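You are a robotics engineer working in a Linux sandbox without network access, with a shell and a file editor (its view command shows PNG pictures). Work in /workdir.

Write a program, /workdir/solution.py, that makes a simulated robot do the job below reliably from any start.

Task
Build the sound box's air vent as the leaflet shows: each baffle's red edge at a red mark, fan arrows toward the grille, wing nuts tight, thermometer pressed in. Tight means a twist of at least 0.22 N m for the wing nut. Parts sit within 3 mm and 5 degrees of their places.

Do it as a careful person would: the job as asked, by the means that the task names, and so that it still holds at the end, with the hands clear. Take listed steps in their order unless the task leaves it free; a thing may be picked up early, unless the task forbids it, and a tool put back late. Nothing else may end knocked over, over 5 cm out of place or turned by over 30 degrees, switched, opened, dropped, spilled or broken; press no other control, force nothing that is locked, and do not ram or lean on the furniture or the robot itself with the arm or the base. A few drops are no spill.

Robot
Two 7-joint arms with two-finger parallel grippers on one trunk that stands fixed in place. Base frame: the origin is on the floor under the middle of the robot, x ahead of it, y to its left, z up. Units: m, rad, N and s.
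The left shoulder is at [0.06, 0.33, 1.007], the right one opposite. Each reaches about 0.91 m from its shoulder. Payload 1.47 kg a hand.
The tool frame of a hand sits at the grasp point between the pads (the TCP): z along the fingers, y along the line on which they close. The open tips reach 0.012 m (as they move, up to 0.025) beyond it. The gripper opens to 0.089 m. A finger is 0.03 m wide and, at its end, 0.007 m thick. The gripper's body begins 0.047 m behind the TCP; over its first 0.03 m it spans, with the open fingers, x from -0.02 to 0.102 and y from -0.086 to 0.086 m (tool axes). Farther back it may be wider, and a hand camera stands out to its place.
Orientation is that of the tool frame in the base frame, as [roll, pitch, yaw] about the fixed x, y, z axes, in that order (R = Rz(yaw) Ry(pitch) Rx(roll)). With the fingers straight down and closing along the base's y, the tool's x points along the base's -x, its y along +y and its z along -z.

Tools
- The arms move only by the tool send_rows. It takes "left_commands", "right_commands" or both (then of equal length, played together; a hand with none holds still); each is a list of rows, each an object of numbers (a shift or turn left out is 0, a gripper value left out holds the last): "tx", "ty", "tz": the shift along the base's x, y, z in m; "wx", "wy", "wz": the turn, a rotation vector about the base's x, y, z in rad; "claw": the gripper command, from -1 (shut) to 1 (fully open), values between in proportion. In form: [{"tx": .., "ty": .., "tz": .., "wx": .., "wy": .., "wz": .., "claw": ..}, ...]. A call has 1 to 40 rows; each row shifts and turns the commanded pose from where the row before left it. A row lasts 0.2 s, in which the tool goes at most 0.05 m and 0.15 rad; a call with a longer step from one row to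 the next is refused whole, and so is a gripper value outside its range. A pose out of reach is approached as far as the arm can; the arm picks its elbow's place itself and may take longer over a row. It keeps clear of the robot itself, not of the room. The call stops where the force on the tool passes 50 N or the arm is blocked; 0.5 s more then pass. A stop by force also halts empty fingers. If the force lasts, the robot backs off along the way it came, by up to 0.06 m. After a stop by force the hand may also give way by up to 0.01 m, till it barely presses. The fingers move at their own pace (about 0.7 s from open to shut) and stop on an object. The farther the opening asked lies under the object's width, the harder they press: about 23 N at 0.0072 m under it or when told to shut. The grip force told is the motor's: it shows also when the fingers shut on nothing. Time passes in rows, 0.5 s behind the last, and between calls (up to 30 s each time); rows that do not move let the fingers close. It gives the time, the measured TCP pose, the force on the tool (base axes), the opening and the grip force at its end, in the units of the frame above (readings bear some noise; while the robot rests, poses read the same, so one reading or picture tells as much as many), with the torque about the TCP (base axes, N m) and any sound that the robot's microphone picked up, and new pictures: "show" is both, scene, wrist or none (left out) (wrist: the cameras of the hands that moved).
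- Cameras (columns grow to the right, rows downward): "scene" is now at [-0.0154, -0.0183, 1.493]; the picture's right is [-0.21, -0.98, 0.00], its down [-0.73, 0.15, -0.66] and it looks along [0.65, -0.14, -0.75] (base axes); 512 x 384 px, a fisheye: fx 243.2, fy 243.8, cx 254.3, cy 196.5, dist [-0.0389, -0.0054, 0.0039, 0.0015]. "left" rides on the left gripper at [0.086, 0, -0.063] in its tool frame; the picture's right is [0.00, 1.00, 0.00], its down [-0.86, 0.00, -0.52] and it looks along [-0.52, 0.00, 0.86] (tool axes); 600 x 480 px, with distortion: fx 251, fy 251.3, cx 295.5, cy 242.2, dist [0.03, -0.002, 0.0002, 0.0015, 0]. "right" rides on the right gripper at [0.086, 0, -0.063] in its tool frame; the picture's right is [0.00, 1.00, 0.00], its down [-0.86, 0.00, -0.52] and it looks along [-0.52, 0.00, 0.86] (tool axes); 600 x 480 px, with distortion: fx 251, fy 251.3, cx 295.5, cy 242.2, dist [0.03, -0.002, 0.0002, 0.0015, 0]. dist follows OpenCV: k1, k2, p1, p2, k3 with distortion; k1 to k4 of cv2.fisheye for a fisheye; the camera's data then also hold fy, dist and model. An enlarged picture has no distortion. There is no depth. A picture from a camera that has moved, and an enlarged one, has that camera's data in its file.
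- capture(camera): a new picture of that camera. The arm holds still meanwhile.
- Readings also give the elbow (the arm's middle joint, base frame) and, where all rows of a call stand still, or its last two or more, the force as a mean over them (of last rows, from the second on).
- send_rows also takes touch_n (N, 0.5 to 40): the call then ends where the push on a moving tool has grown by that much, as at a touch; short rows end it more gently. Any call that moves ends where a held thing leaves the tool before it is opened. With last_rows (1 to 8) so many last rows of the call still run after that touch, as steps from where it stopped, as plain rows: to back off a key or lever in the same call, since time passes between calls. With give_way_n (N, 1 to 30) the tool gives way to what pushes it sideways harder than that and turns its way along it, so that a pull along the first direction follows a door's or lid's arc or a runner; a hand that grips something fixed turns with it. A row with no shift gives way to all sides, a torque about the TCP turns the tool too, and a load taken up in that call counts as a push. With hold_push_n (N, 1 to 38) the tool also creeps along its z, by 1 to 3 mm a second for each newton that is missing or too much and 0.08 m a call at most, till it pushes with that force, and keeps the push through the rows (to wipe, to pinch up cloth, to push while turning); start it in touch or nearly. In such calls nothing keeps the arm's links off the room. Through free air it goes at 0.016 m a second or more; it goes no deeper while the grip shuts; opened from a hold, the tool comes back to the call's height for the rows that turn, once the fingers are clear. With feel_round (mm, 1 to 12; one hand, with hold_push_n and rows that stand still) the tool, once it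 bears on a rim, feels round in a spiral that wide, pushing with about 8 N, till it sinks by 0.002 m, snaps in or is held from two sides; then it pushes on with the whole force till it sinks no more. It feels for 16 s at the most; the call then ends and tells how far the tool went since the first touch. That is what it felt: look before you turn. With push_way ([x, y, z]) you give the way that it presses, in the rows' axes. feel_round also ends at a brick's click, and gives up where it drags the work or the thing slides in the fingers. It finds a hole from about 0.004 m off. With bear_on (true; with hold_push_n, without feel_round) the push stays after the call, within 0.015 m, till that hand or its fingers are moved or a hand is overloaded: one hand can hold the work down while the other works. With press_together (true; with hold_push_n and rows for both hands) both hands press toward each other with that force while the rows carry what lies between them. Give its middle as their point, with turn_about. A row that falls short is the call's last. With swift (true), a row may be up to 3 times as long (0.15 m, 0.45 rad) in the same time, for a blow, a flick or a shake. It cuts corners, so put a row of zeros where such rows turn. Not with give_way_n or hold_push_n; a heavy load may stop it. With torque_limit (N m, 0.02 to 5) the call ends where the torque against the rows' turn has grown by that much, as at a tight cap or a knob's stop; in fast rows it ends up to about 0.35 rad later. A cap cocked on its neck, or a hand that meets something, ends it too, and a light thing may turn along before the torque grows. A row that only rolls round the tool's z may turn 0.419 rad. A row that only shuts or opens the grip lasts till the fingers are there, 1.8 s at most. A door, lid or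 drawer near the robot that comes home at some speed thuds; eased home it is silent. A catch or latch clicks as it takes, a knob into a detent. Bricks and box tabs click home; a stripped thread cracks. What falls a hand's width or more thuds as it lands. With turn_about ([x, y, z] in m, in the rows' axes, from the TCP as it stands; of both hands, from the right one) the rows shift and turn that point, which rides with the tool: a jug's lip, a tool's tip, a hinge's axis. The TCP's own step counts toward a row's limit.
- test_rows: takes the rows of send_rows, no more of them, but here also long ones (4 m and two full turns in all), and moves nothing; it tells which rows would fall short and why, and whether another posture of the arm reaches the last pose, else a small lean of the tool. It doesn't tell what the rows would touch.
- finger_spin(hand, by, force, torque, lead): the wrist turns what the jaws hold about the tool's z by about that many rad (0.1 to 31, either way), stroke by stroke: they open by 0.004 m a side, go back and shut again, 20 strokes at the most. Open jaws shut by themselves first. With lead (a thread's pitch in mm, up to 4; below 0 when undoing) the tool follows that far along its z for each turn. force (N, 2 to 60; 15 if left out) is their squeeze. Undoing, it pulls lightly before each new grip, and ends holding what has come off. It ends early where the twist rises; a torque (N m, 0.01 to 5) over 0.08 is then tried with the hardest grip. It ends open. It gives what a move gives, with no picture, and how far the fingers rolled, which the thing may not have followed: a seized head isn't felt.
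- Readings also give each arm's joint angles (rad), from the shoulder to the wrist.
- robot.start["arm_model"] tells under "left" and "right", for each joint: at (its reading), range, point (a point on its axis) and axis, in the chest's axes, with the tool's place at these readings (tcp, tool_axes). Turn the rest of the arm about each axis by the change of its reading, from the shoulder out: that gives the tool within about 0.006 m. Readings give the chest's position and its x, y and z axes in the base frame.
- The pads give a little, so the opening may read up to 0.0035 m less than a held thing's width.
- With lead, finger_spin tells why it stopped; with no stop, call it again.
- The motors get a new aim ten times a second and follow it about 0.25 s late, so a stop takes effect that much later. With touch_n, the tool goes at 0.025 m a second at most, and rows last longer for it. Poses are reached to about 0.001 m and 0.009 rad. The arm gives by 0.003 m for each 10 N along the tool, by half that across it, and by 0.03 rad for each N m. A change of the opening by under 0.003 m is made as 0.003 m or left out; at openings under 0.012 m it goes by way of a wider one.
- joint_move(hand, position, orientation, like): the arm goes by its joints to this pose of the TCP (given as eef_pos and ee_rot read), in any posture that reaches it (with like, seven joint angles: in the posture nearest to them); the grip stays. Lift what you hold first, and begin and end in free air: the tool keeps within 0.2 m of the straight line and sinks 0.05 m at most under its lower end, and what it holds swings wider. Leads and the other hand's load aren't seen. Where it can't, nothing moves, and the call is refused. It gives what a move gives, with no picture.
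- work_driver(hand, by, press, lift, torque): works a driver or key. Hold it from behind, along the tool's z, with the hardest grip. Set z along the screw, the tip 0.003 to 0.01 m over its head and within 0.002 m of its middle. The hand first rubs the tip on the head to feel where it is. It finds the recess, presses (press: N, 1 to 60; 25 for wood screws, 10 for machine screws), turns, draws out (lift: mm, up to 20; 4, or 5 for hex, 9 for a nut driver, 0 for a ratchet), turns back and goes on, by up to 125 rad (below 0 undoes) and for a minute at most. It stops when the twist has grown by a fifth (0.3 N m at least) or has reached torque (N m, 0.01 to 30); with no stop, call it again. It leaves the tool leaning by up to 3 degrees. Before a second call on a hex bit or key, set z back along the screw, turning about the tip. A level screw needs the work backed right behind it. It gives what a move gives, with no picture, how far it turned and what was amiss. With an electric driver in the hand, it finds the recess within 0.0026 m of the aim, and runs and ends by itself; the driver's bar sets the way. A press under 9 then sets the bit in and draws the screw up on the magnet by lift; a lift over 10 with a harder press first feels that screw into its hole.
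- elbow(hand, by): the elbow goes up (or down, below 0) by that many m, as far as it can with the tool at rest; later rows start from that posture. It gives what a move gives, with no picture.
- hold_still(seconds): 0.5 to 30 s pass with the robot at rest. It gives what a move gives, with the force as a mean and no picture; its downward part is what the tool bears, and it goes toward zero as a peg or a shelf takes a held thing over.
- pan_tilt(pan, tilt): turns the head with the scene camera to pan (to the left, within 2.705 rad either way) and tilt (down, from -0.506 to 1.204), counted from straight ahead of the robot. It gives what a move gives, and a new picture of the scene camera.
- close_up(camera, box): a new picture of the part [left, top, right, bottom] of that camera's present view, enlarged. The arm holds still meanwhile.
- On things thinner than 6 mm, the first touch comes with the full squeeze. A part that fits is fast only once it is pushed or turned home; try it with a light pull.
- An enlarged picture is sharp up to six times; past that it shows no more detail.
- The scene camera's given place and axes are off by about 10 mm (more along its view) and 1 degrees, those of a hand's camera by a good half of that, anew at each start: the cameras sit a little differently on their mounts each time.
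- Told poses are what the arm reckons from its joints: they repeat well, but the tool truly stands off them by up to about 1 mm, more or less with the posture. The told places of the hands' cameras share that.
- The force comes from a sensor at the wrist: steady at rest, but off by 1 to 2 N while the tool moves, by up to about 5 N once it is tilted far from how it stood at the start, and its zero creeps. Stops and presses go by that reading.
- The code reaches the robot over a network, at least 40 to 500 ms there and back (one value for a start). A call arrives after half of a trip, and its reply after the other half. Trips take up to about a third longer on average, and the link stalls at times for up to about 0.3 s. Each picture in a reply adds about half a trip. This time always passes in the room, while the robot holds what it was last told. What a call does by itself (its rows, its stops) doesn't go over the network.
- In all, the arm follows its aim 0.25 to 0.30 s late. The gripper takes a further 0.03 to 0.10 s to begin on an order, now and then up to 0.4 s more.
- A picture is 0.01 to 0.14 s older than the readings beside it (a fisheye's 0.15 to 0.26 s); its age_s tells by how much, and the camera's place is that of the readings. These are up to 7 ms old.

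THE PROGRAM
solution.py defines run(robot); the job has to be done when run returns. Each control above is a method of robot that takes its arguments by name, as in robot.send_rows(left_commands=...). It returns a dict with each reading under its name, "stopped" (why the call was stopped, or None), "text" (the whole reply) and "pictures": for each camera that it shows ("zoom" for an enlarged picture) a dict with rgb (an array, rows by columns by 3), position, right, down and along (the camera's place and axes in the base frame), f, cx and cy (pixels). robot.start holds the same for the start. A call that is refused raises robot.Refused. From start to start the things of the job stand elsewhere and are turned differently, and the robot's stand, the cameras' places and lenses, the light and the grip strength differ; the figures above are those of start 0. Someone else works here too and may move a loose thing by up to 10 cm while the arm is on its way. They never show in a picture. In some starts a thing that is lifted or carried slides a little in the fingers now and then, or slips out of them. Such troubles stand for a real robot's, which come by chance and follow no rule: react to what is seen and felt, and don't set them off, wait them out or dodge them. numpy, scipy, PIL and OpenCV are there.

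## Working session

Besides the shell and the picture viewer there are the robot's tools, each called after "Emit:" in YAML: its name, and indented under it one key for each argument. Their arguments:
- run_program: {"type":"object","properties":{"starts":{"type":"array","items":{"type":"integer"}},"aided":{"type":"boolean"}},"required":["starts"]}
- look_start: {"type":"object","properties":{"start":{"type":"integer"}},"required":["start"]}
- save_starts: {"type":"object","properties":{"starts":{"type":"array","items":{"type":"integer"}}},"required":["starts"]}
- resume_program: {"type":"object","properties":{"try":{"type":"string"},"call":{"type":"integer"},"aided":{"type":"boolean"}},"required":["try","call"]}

Start 0 reads:
time: 0.0
left_eef_pos: [0.4215, 0.1911, 1.0447]
left_ee_rot: [-3.142, 0.0, 3.141]
left_contact_force: [0.0, 0.0, 0.0]
left_wrist_torque: [0.0, 0.0, 0.0]
left_grip_width: 0.0888
left_grasp_force: 0.0
left_joint angles: [0.677, -0.323, -0.265, 2.133, -0.087, 1.323, -2.695]
left_elbow: [0.0339, 0.369, 1.301]
right_eef_pos: [0.3516, -0.1725, 1.0955]
right_ee_rot: [3.141, 0.0, 3.14]
right_contact_force: [0.0, 0.0, 0.0]
right_wrist_torque: [0.0, 0.0, 0.0]
right_grip_width: 0.0888
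right_grasp_force: 0.0
right_joint angles: [1.098, -0.559, -0.431, 2.129, -0.223, 1.529, -2.407]
right_elbow: [0.0269, -0.4419, 1.2807]
chest position: [-0.0, -0.0001, 1.007]
chest axes: [[1.0, 0.0, 0.0], [0.0, 1.0, 0.0], [0.0, 0.0, 1.0]]
head pan, tilt: [-0.208, 0.845]
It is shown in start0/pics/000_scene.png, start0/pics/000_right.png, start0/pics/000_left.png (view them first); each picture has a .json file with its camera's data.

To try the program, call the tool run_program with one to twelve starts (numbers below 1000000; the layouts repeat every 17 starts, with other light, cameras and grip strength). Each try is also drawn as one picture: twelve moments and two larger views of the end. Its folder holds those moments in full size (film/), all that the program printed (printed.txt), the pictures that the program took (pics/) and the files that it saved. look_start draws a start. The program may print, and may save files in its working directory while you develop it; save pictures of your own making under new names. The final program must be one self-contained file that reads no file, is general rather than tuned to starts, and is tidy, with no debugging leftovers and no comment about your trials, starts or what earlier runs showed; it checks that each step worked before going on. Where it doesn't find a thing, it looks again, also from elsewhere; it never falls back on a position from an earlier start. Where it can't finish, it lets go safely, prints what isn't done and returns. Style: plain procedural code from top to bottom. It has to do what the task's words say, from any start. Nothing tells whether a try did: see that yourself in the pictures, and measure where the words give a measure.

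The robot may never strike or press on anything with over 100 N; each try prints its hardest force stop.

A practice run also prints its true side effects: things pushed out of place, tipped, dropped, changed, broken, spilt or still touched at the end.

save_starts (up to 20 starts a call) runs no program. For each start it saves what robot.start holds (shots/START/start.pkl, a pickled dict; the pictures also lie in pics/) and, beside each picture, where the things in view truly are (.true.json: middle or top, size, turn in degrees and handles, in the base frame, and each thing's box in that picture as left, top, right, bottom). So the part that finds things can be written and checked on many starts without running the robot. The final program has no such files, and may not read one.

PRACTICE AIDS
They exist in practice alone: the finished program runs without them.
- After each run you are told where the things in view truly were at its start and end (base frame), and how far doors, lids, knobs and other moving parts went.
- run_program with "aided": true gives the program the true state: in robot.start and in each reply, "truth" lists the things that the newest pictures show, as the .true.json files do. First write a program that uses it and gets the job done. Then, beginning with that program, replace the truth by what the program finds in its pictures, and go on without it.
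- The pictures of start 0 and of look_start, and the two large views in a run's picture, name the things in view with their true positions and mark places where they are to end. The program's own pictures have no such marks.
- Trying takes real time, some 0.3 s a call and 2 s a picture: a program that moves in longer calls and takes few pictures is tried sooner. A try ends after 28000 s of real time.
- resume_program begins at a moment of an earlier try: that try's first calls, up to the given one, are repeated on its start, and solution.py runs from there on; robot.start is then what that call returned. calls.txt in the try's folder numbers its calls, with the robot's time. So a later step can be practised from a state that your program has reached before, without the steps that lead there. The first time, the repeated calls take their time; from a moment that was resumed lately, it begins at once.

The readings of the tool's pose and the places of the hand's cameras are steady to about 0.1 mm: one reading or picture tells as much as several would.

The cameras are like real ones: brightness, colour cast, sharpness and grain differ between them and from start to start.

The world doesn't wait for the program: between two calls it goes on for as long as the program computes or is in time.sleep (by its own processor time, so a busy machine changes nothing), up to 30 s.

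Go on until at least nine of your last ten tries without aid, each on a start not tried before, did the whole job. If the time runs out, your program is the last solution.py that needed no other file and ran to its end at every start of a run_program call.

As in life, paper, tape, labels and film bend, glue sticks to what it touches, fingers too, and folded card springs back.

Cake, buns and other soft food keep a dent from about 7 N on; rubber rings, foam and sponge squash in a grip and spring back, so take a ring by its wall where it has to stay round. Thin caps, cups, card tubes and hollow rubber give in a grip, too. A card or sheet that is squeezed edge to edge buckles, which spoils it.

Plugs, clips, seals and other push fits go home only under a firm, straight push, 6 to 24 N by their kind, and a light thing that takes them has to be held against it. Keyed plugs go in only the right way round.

```bash
cd /workdir; ls -laR . | head -50; cat start0/pics/*.json; nproc; free -g; python3 -c "import cv2, scipy, numpy; print(cv2.__version__, scipy.__version__, numpy.__version__)"
```

```text
.:
total 16
drwxr-xr-x  4 agent agent 4096 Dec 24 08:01 .
drwxr-xr-x 22 root  root  4096 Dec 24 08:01 ..
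drwxr-xr-x  2 agent agent 4096 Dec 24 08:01 pics
drwxr-xr-x  3 agent agent 4096 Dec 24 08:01 start0

./pics:
total 8
drwxr-xr-x 2 agent agent 4096 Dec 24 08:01 .
drwxr-xr-x 4 agent agent 4096 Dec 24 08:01 ..

./start0:
total 12
drwxr-xr-x 3 agent agent 4096 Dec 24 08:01 .
drwxr-xr-x 4 agent agent 4096 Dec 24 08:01 ..
drwxr-xr-x 2 agent agent 4096 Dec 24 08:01 pics

./start0/pics:
total 1148
drwxr-xr-x 2 agent agent   4096 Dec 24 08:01 .
drwxr-xr-x 3 agent agent   4096 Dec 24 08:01 ..
-rw-r--r-- 1 agent agent    266 Jan  1  1970 000_left.json
-rw-r--r-- 1 agent agent 374488 Jan  1  1970 000_left.png
-rw-r--r-- 1 agent agent    273 Jan  1  1970 000_right.json
-rw-r--r-- 1 agent agent 469039 Jan  1  1970 000_right.png
-rw-r--r-- 1 agent agent    276 Jan  1  1970 000_scene.json
-rw-r--r-- 1 agent agent 303445 Jan  1  1970 000_scene.png
{"position": [0.3349, 0.19, 1.1077], "right": [-0.0005, 1.0, -0.001], "down": [0.856, 0.001, 0.5169], "along": [0.5169, -0.0006, -0.856], "f": 251.0, "cx": 295.5, "cy": 242.2, "fy": 251.3, "dist": [0.03, -0.002, 0.0002, 0.0015, 0], "model": "radial", "age_s": 0.038}{"position": [0.2644, -0.1724, 1.1585], "right": [0.0009, 1.0, -0.0005], "down": [0.8559, -0.0005, 0.5171], "along": [0.5171, -0.0009, -0.8559], "f": 251.0, "cx": 295.5, "cy": 242.2, "fy": 251.3, "dist": [0.03, -0.002, 0.0002, 0.0015, 0], "model": "radial", "age_s": 0.038}{"position": [-0.0154, -0.0183, 1.493], "right": [-0.2063, -0.9785, 0.0], "down": [-0.7315, 0.1543, -0.6641], "along": [0.6498, -0.137, -0.7476], "f": 243.2, "cx": 254.3, "cy": 196.5, "fy": 243.8, "dist": [-0.0389, -0.0054, 0.0039, 0.0015], "model": "fisheye", "age_s": 0.186}2
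               total        used        free      shared  buff/cache   available
Mem:               3           0           3           0           0           3
Swap:              0           0           0
4.12.0 1.16.1 2.3.5
```

View /workdir/start0/pics/000_scene.png

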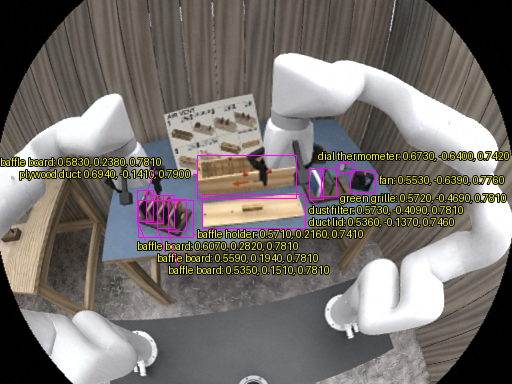

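View /workdir/start0/pics/000_right.png

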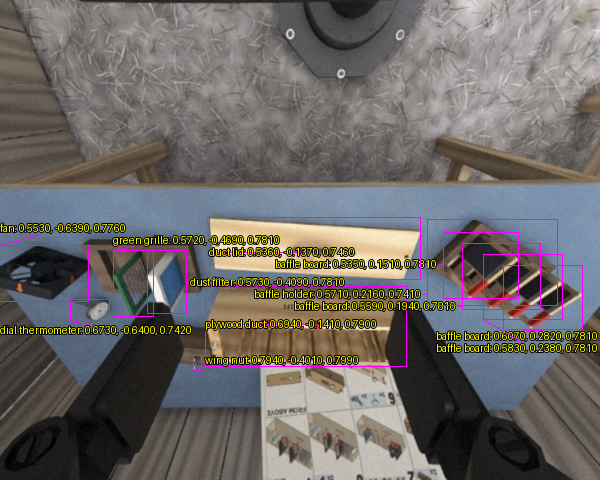

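View /workdir/start0/pics/000_left.png

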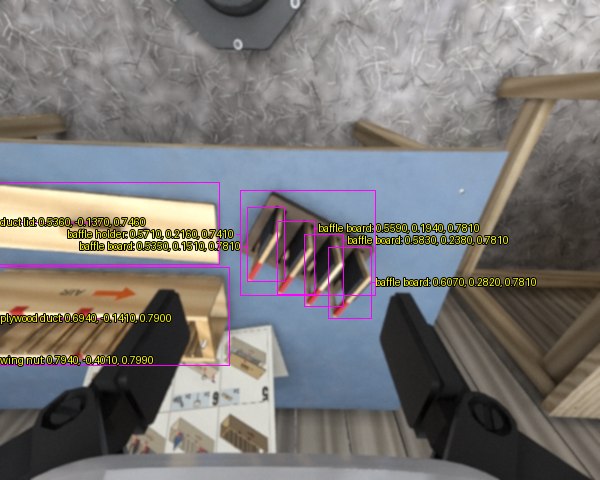

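Emit:
save_starts:
  starts: [0,1,2,3,4,5,6,7,8,9,10,11,12,13,14,15,16]

```text
shots/0: start.pkl, pics/000_scene.true.json, pics/000_right.true.json, pics/000_left.true.json
shots/1: start.pkl, pics/000_scene.true.json, pics/000_right.true.json, pics/000_left.true.json
shots/2: start.pkl, pics/000_scene.true.json, pics/000_right.true.json, pics/000_left.true.json
shots/3: start.pkl, pics/000_scene.true.json, pics/000_right.true.json, pics/000_left.true.json
shots/4: start.pkl, pics/000_scene.true.json, pics/000_right.true.json, pics/000_left.true.json
shots/5: start.pkl, pics/000_scene.true.json, pics/000_right.true.json, pics/000_left.true.json
shots/6: start.pkl, pics/000_scene.true.json, pics/000_right.true.json, pics/000_left.true.json
shots/7: start.pkl, pics/000_scene.true.json, pics/000_right.true.json, pics/000_left.true.json
shots/8: start.pkl, pics/000_scene.true.json, pics/000_right.true.json, pics/000_left.true.json
shots/9: start.pkl, pics/000_scene.true.json, pics/000_right.true.json, pics/000_left.true.json
shots/10: start.pkl, pics/000_scene.true.json, pics/000_right.true.json, pics/000_left.true.json
shots/11: start.pkl, pics/000_scene.true.json, pics/000_right.true.json, pics/000_left.true.json
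shots/12: start.pkl, pics/000_scene.true.json, pics/000_right.true.json, pics/000_left.true.json
shots/13: start.pkl, pics/000_scene.true.json, pics/000_right.true.json, pics/000_left.true.json
shots/14: start.pkl, pics/000_scene.true.json, pics/000_right.true.json, pics/000_left.true.json
shots/15: start.pkl, pics/000_scene.true.json, pics/000_right.true.json, pics/000_left.true.json
shots/16: start.pkl, pics/000_scene.true.json, pics/000_right.true.json, pics/000_left.true.json
```

Emit:
look_start:
  start: 1

```text
time: 0.0
left_eef_pos: [0.4432, 0.1332, 1.0075]
left_ee_rot: [3.14, 0.0, 3.14]
left_contact_force: [0.0, 0.0, 0.0]
left_wrist_torque: [0.0, 0.0, 0.0]
left_grip_width: 0.0888
left_grasp_force: 0.0
left_joint angles: [0.721, -0.157, -0.23, 2.089, -0.04, 1.206, -2.635]
left_elbow: [0.071, 0.3361, 1.304]
right_eef_pos: [0.4317, -0.1667, 1.0752]
right_ee_rot: [3.142, 0.0, 3.141]
right_contact_force: [0.0, 0.0, 0.0]
right_wrist_torque: [0.0, 0.0, 0.0]
right_grip_width: 0.0888
right_grasp_force: 0.1
right_joint angles: [1.477, -0.422, -0.859, 1.979, -0.318, 1.454, -2.44]
right_elbow: [0.091, -0.4221, 1.288]
chest position: [-0.0001, -0.0002, 1.007]
chest axes: [[1.0, 0.0004, 0.0], [-0.0004, 1.0, 0.0], [0.0, 0.0, 1.0]]
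head pan, tilt: [-0.26, 0.979]
pictures: runs/002_start1/pics/000_scene.png, runs/002_start1/pics/000_right.png, runs/002_start1/pics/000_left.png
```

```bash
cd /workdir; cat shots/0/pics/000_scene.true.json; echo; cat shots/0/pics/000_right.true.json; echo; ls shots/0/pics; python3 -c "
import pickle
d=pickle.load(open('shots/0/start.pkl','rb'))
for k,v in d.items():
    if k=='pictures':
        for c,p in v.items(): print(c,{a:(b if a!='rgb' else b.shape) for a,b in p.items()})
    else: print(k,repr(v))
"
```

```text
{"time_s": 0.0, "things": [{"name": "plywood duct", "centre": [0.694, -0.141, 0.79], "size": [0.394, 0.114, 0.12], "yaw": -92.0, "tilt": 0, "foot_top_z": [0.73, 0.85], "box": [197, 155, 296, 198]}, {"name": "green grille", "centre": [0.572, -0.469, 0.781], "size": [0.006, 0.094, 0.094], "yaw": -91.0, "tilt": 0, "foot_top_z": [0.734, 0.828], "box": [321, 168, 336, 196]}, {"name": "fan", "centre": [0.553, -0.639, 0.776], "size": [0.025, 0.092, 0.092], "yaw": 155.0, "tilt": 0, "foot_top_z": [0.73, 0.822], "box": [350, 170, 375, 192]}, {"name": "baffle board", "centre": [0.607, 0.282, 0.781], "size": [0.018, 0.094, 0.094], "yaw": -119.0, "tilt": 0, "foot_top_z": [0.734, 0.828], "box": [137, 190, 153, 221]}, {"name": "baffle board", "centre": [0.583, 0.238, 0.781], "size": [0.018, 0.094, 0.094], "yaw": -119.0, "tilt": 0, "foot_top_z": [0.734, 0.828], "box": [146, 195, 163, 223]}, {"name": "baffle board", "centre": [0.559, 0.194, 0.781], "size": [0.018, 0.094, 0.094], "yaw": -119.0, "tilt": 0, "foot_top_z": [0.734, 0.828], "box": [157, 195, 174, 228]}, {"name": "baffle board", "centre": [0.535, 0.151, 0.781], "size": [0.018, 0.094, 0.094], "yaw": -119.0, "tilt": 0, "foot_top_z": [0.734, 0.828], "box": [168, 199, 186, 231]}, {"name": "dust filter", "centre":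 [0.573, -0.409, 0.781], "size": [0.014, 0.094, 0.094], "yaw": -91.0, "tilt": 0, "foot_top_z": [0.734, 0.828], "box": [309, 169, 323, 199]}, {"name": "duct lid", "centre": [0.536, -0.137, 0.746], "size": [0.394, 0.114, 0.033], "yaw": -94.0, "tilt": 0, "foot_top_z": [0.73, 0.763], "box": [202, 194, 305, 228]}, {"name": "wing nut", "centre": [0.794, -0.401, 0.799], "size": [0.038, 0.014, 0.019], "yaw": -11.0, "tilt": 0, "foot_top_z": [0.79, 0.809]}, {"name": "dial thermometer", "centre": [0.673, -0.64, 0.742], "size": [0.042, 0.042, 0.078], "yaw": 171.0, "tilt": 73, "foot_top_z": [0.709, 0.775], "box": [339, 163, 354, 172]}, {"name": "baffle holder", "centre": [0.571, 0.216, 0.741], "size": [0.2, 0.12, 0.022], "yaw": -119.0, "tilt": 0, "foot_top_z": [0.73, 0.752], "box": [138, 200, 193, 237]}]}
{"time_s": 0.0, "things": [{"name": "plywood duct", "centre": [0.694, -0.141, 0.79], "size": [0.394, 0.114, 0.12], "yaw": -92.0, "tilt": 0, "foot_top_z": [0.73, 0.85], "box": [205, 286, 406, 366]}, {"name": "green grille", "centre": [0.572, -0.469, 0.781], "size": [0.006, 0.094, 0.094], "yaw": -91.0, "tilt": 0, "foot_top_z": [0.734, 0.828], "box": [113, 250, 153, 316]}, {"name": "fan", "centre": [0.553, -0.639, 0.776], "size": [0.025, 0.092, 0.092], "yaw": 155.0, "tilt": 0, "foot_top_z": [0.73, 0.822], "box": [-12, 245, 88, 301]}, {"name": "baffle board", "centre": [0.607, 0.282, 0.781], "size": [0.018, 0.094, 0.094], "yaw": -119.0, "tilt": 0, "foot_top_z": [0.734, 0.828], "box": [503, 265, 582, 329]}, {"name": "baffle board", "centre": [0.583, 0.238, 0.781], "size": [0.018, 0.094, 0.094], "yaw": -119.0, "tilt": 0, "foot_top_z": [0.734, 0.828], "box": [483, 254, 562, 319]}, {"name": "baffle board", "centre": [0.559, 0.194, 0.781], "size": [0.018, 0.094, 0.094], "yaw": -119.0, "tilt":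 0, "foot_top_z": [0.734, 0.828], "box": [462, 243, 540, 309]}, {"name": "baffle board", "centre": [0.535, 0.151, 0.781], "size": [0.018, 0.094, 0.094], "yaw": -119.0, "tilt": 0, "foot_top_z": [0.734, 0.828], "box": [443, 232, 518, 298]}, {"name": "dust filter", "centre": [0.573, -0.409, 0.781], "size": [0.014, 0.094, 0.094], "yaw": -91.0, "tilt": 0, "foot_top_z": [0.734, 0.828], "box": [147, 250, 186, 313]}, {"name": "duct lid", "centre": [0.536, -0.137, 0.746], "size": [0.394, 0.114, 0.033], "yaw": -94.0, "tilt": 0, "foot_top_z": [0.73, 0.763], "box": [209, 217, 420, 279]}, {"name": "wing nut", "centre": [0.794, -0.401, 0.799], "size": [0.038, 0.014, 0.019], "yaw": -11.0, "tilt": 0, "foot_top_z": [0.79, 0.809], "box": [193, 355, 201, 370]}, {"name": "dial thermometer", "centre": [0.673, -0.64, 0.742], "size": [0.042, 0.042, 0.078], "yaw": 171.0, "tilt": 73, "foot_top_z": [0.709, 0.775], "box": [70, 299, 109, 321]}, {"name": "baffle holder", "centre": [0.571, 0.216, 0.741], "size": [0.2, 0.12, 0.022], "yaw": -119.0, "tilt": 0, "foot_top_z": [0.73, 0.752], "box": [427, 219, 557, 305]}]}
000_left.json
000_left.png
000_left.true.json
000_right.json
000_right.png
000_right.true.json
000_scene.json
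000_scene.png
000_scene.true.json
stopped None
text 'time: 0.0\nleft_eef_pos: [0.4215, 0.1911, 1.0447]\nleft_ee_rot: [-3.142, 0.0, 3.141]\nleft_contact_force: [0.0, 0.0, 0.0]\nleft_wrist_torque: [0.0, 0.0, 0.0]\nleft_grip_width: 0.0888\nleft_grasp_force: 0.0\nleft_joint angles: [0.677, -0.323, -0.265, 2.133, -0.087, 1.323, -2.695]\nleft_elbow: [0.0339, 0.369, 1.301]\nright_eef_pos: [0.3516, -0.1725, 1.0955]\nright_ee_rot: [3.141, 0.0, 3.14]\nright_contact_force: [0.0, 0.0, 0.0]\nright_wrist_torque: [0.0, 0.0, 0.0]\nright_grip_width: 0.0888\nright_grasp_force: 0.0\nright_joint angles: [1.098, -0.559, -0.431, 2.129, -0.223, 1.529, -2.407]\nright_elbow: [0.0269, -0.4419, 1.2807]\nchest position: [-0.0, -0.0001, 1.007]\nchest axes: [[1.0, 0.0, 0.0], [0.0, 1.0, 0.0], [0.0, 0.0, 1.0]]\nhead pan, tilt: [-0.208, 0.845]'
time 0.0
left_eef_pos [0.4215, 0.1911, 1.0447]
left_ee_rot [-3.142, 0.0, 3.141]
left_contact_force [0.0, 0.0, 0.0]
left_wrist_torque [0.0, 0.0, 0.0]
left_grip_width 0.0888
left_grasp_force 0.0
left_joint angles [0.677, -0.323, -0.265, 2.133, -0.087, 1.323, -2.695]
left_elbow [0.0339, 0.369, 1.301]
right_eef_pos [0.3516, -0.1725, 1.0955]
right_ee_rot [3.141, 0.0, 3.14]
right_contact_force [0.0, 0.0, 0.0]
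right_wrist_torque [0.0, 0.0, 0.0]
right_grip_width 0.0888
right_grasp_force 0.0
right_joint angles [1.098, -0.559, -0.431, 2.129, -0.223, 1.529, -2.407]
right_elbow [0.0269, -0.4419, 1.2807]
chest position [-0.0, -0.0001, 1.007]
chest axes [[1.0, 0.0, 0.0], [0.0, 1.0, 0.0], [0.0, 0.0, 1.0]]
head pan, tilt [-0.208, 0.845]
scene {'position': array([-0.0154, -0.0183,  1.493 ]), 'right': array([-0.2063, -0.9785,  0.    ]), 'down': array([-0.7315,  0.1543, -0.6641]), 'along': array([ 0.6498, -0.137 , -0.7476]), 'f': 243.2, 'cx': 254.3, 'cy': 196.5, 'fy': 243.8, 'dist': array([-0.0389, -0.0054,  0.0039,  0.0015]), 'model': 'fisheye', 'age_s': 0.186, 'rgb': (384, 512, 3)}
right {'position': array([ 0.2644, -0.1724,  1.1585]), 'right': array([ 9.e-04,  1.e+00, -5.e-04]), 'down': array([ 8.559e-01, -5.000e-04,  5.171e-01]), 'along': array([ 0.5171, -0.0009, -0.8559]), 'f': 251.0, 'cx': 295.5, 'cy': 242.2, 'fy': 251.3, 'dist': array([ 0.03  , -0.002 ,  0.0002,  0.0015,  0.    ]), 'model': 'radial', 'age_s': 0.038, 'rgb': (480, 600, 3)}
left {'position': array([0.3349, 0.19  , 1.1077]), 'right': array([-5.e-04,  1.e+00, -1.e-03]), 'down': array([0.856 , 0.001 , 0.5169]), 'along': array([ 5.169e-01, -6.000e-04, -8.560e-01]), 'f': 251.0, 'cx': 295.5, 'cy': 242.2, 'fy': 251.3, 'dist': array([ 0.03  , -0.002 ,  0.0002,  0.0015,  0.    ]), 'model': 'radial', 'age_s': 0.038, 'rgb': (480, 600, 3)}
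arm_model {'left': {'at': [0.67719, -0.32323, -0.26616, 2.13244, -0.08657, 1.32296, -2.69531], 'range': [[-3.05433, 3.05433], [-2.02458, 2.05949], [-3.05433, 3.05433], [-0.05236, 3.15905], [-3.05433, 3.05433], [-1.65806, 3.10669], [-3.05433, 3.05433]], 'point': [[0.06, 0.33, 0.0], [0.06, 0.33, 0.0], [-0.0125, 0.3883, 0.2778], [0.0335, 0.369, 0.2939], [0.3531, 0.2238, 0.2846], [0.3531, 0.2238, 0.2846], [0.4217, 0.1911, 0.1876]], 'axis': [[0.0, 0.0, -1.0], [0.6266, 0.7793, 0.0], [0.2476, -0.1991, -0.9482], [0.4102, 0.9082, -0.0835], [-0.8748, 0.4177, 0.2456], [0.431, 0.9024, 0.0002], [0.0002, -0.0004, 1.0]], 'slides': [False, False, False, False, False, False, False], 'tcp': [0.4217, 0.1911, 0.0378], 'tool_axes': [[-1.0, -0.0008, 0.0002], [-0.0008, 1.0, 0.0004], [-0.0002, 0.0004, -1.0]]}, 'right': {'at': [1.09746, -0.55833, -0.43145, 2.1286, -0.22323, 1.52961, -2.40629], 'range': [[-3.05433, 3.05433], [-2.02458, 2.05949], [-3.05433, 3.05433], [-0.05236, 3.15905], [-3.05433, 3.05433], [-1.65806, 3.10669], [-3.05433, 3.05433]], 'point': [[0.06, -0.33, 0.0], [0.06, -0.33, 0.0], [-0.0108, -0.4681, 0.2485], [0.0272, -0.4422, 0.2738], [0.295, -0.2235, 0.3353], [0.295, -0.2235, 0.3353], [0.3515, -0.1725, 0.2384]], 'axis': [[0.0, 0.0, 1.0], [-0.89, 0.4559, 0.0], [-0.2415, -0.4715, 0.8482], [-0.6467, 0.7298, 0.2216], [0.7417, 0.6695, -0.0407], [-0.6701, 0.7423, 0.0003], [0.0001, 0.0006, -1.0]], 'slides': [False, False, False, False, False, False, False], 'tcp': [0.3515, -0.1725, 0.0886], 'tool_axes': [[-1.0, 0.0009, -0.0001], [0.0009, 1.0, 0.0006], [0.0001, 0.0006, -1.0]]}}
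```

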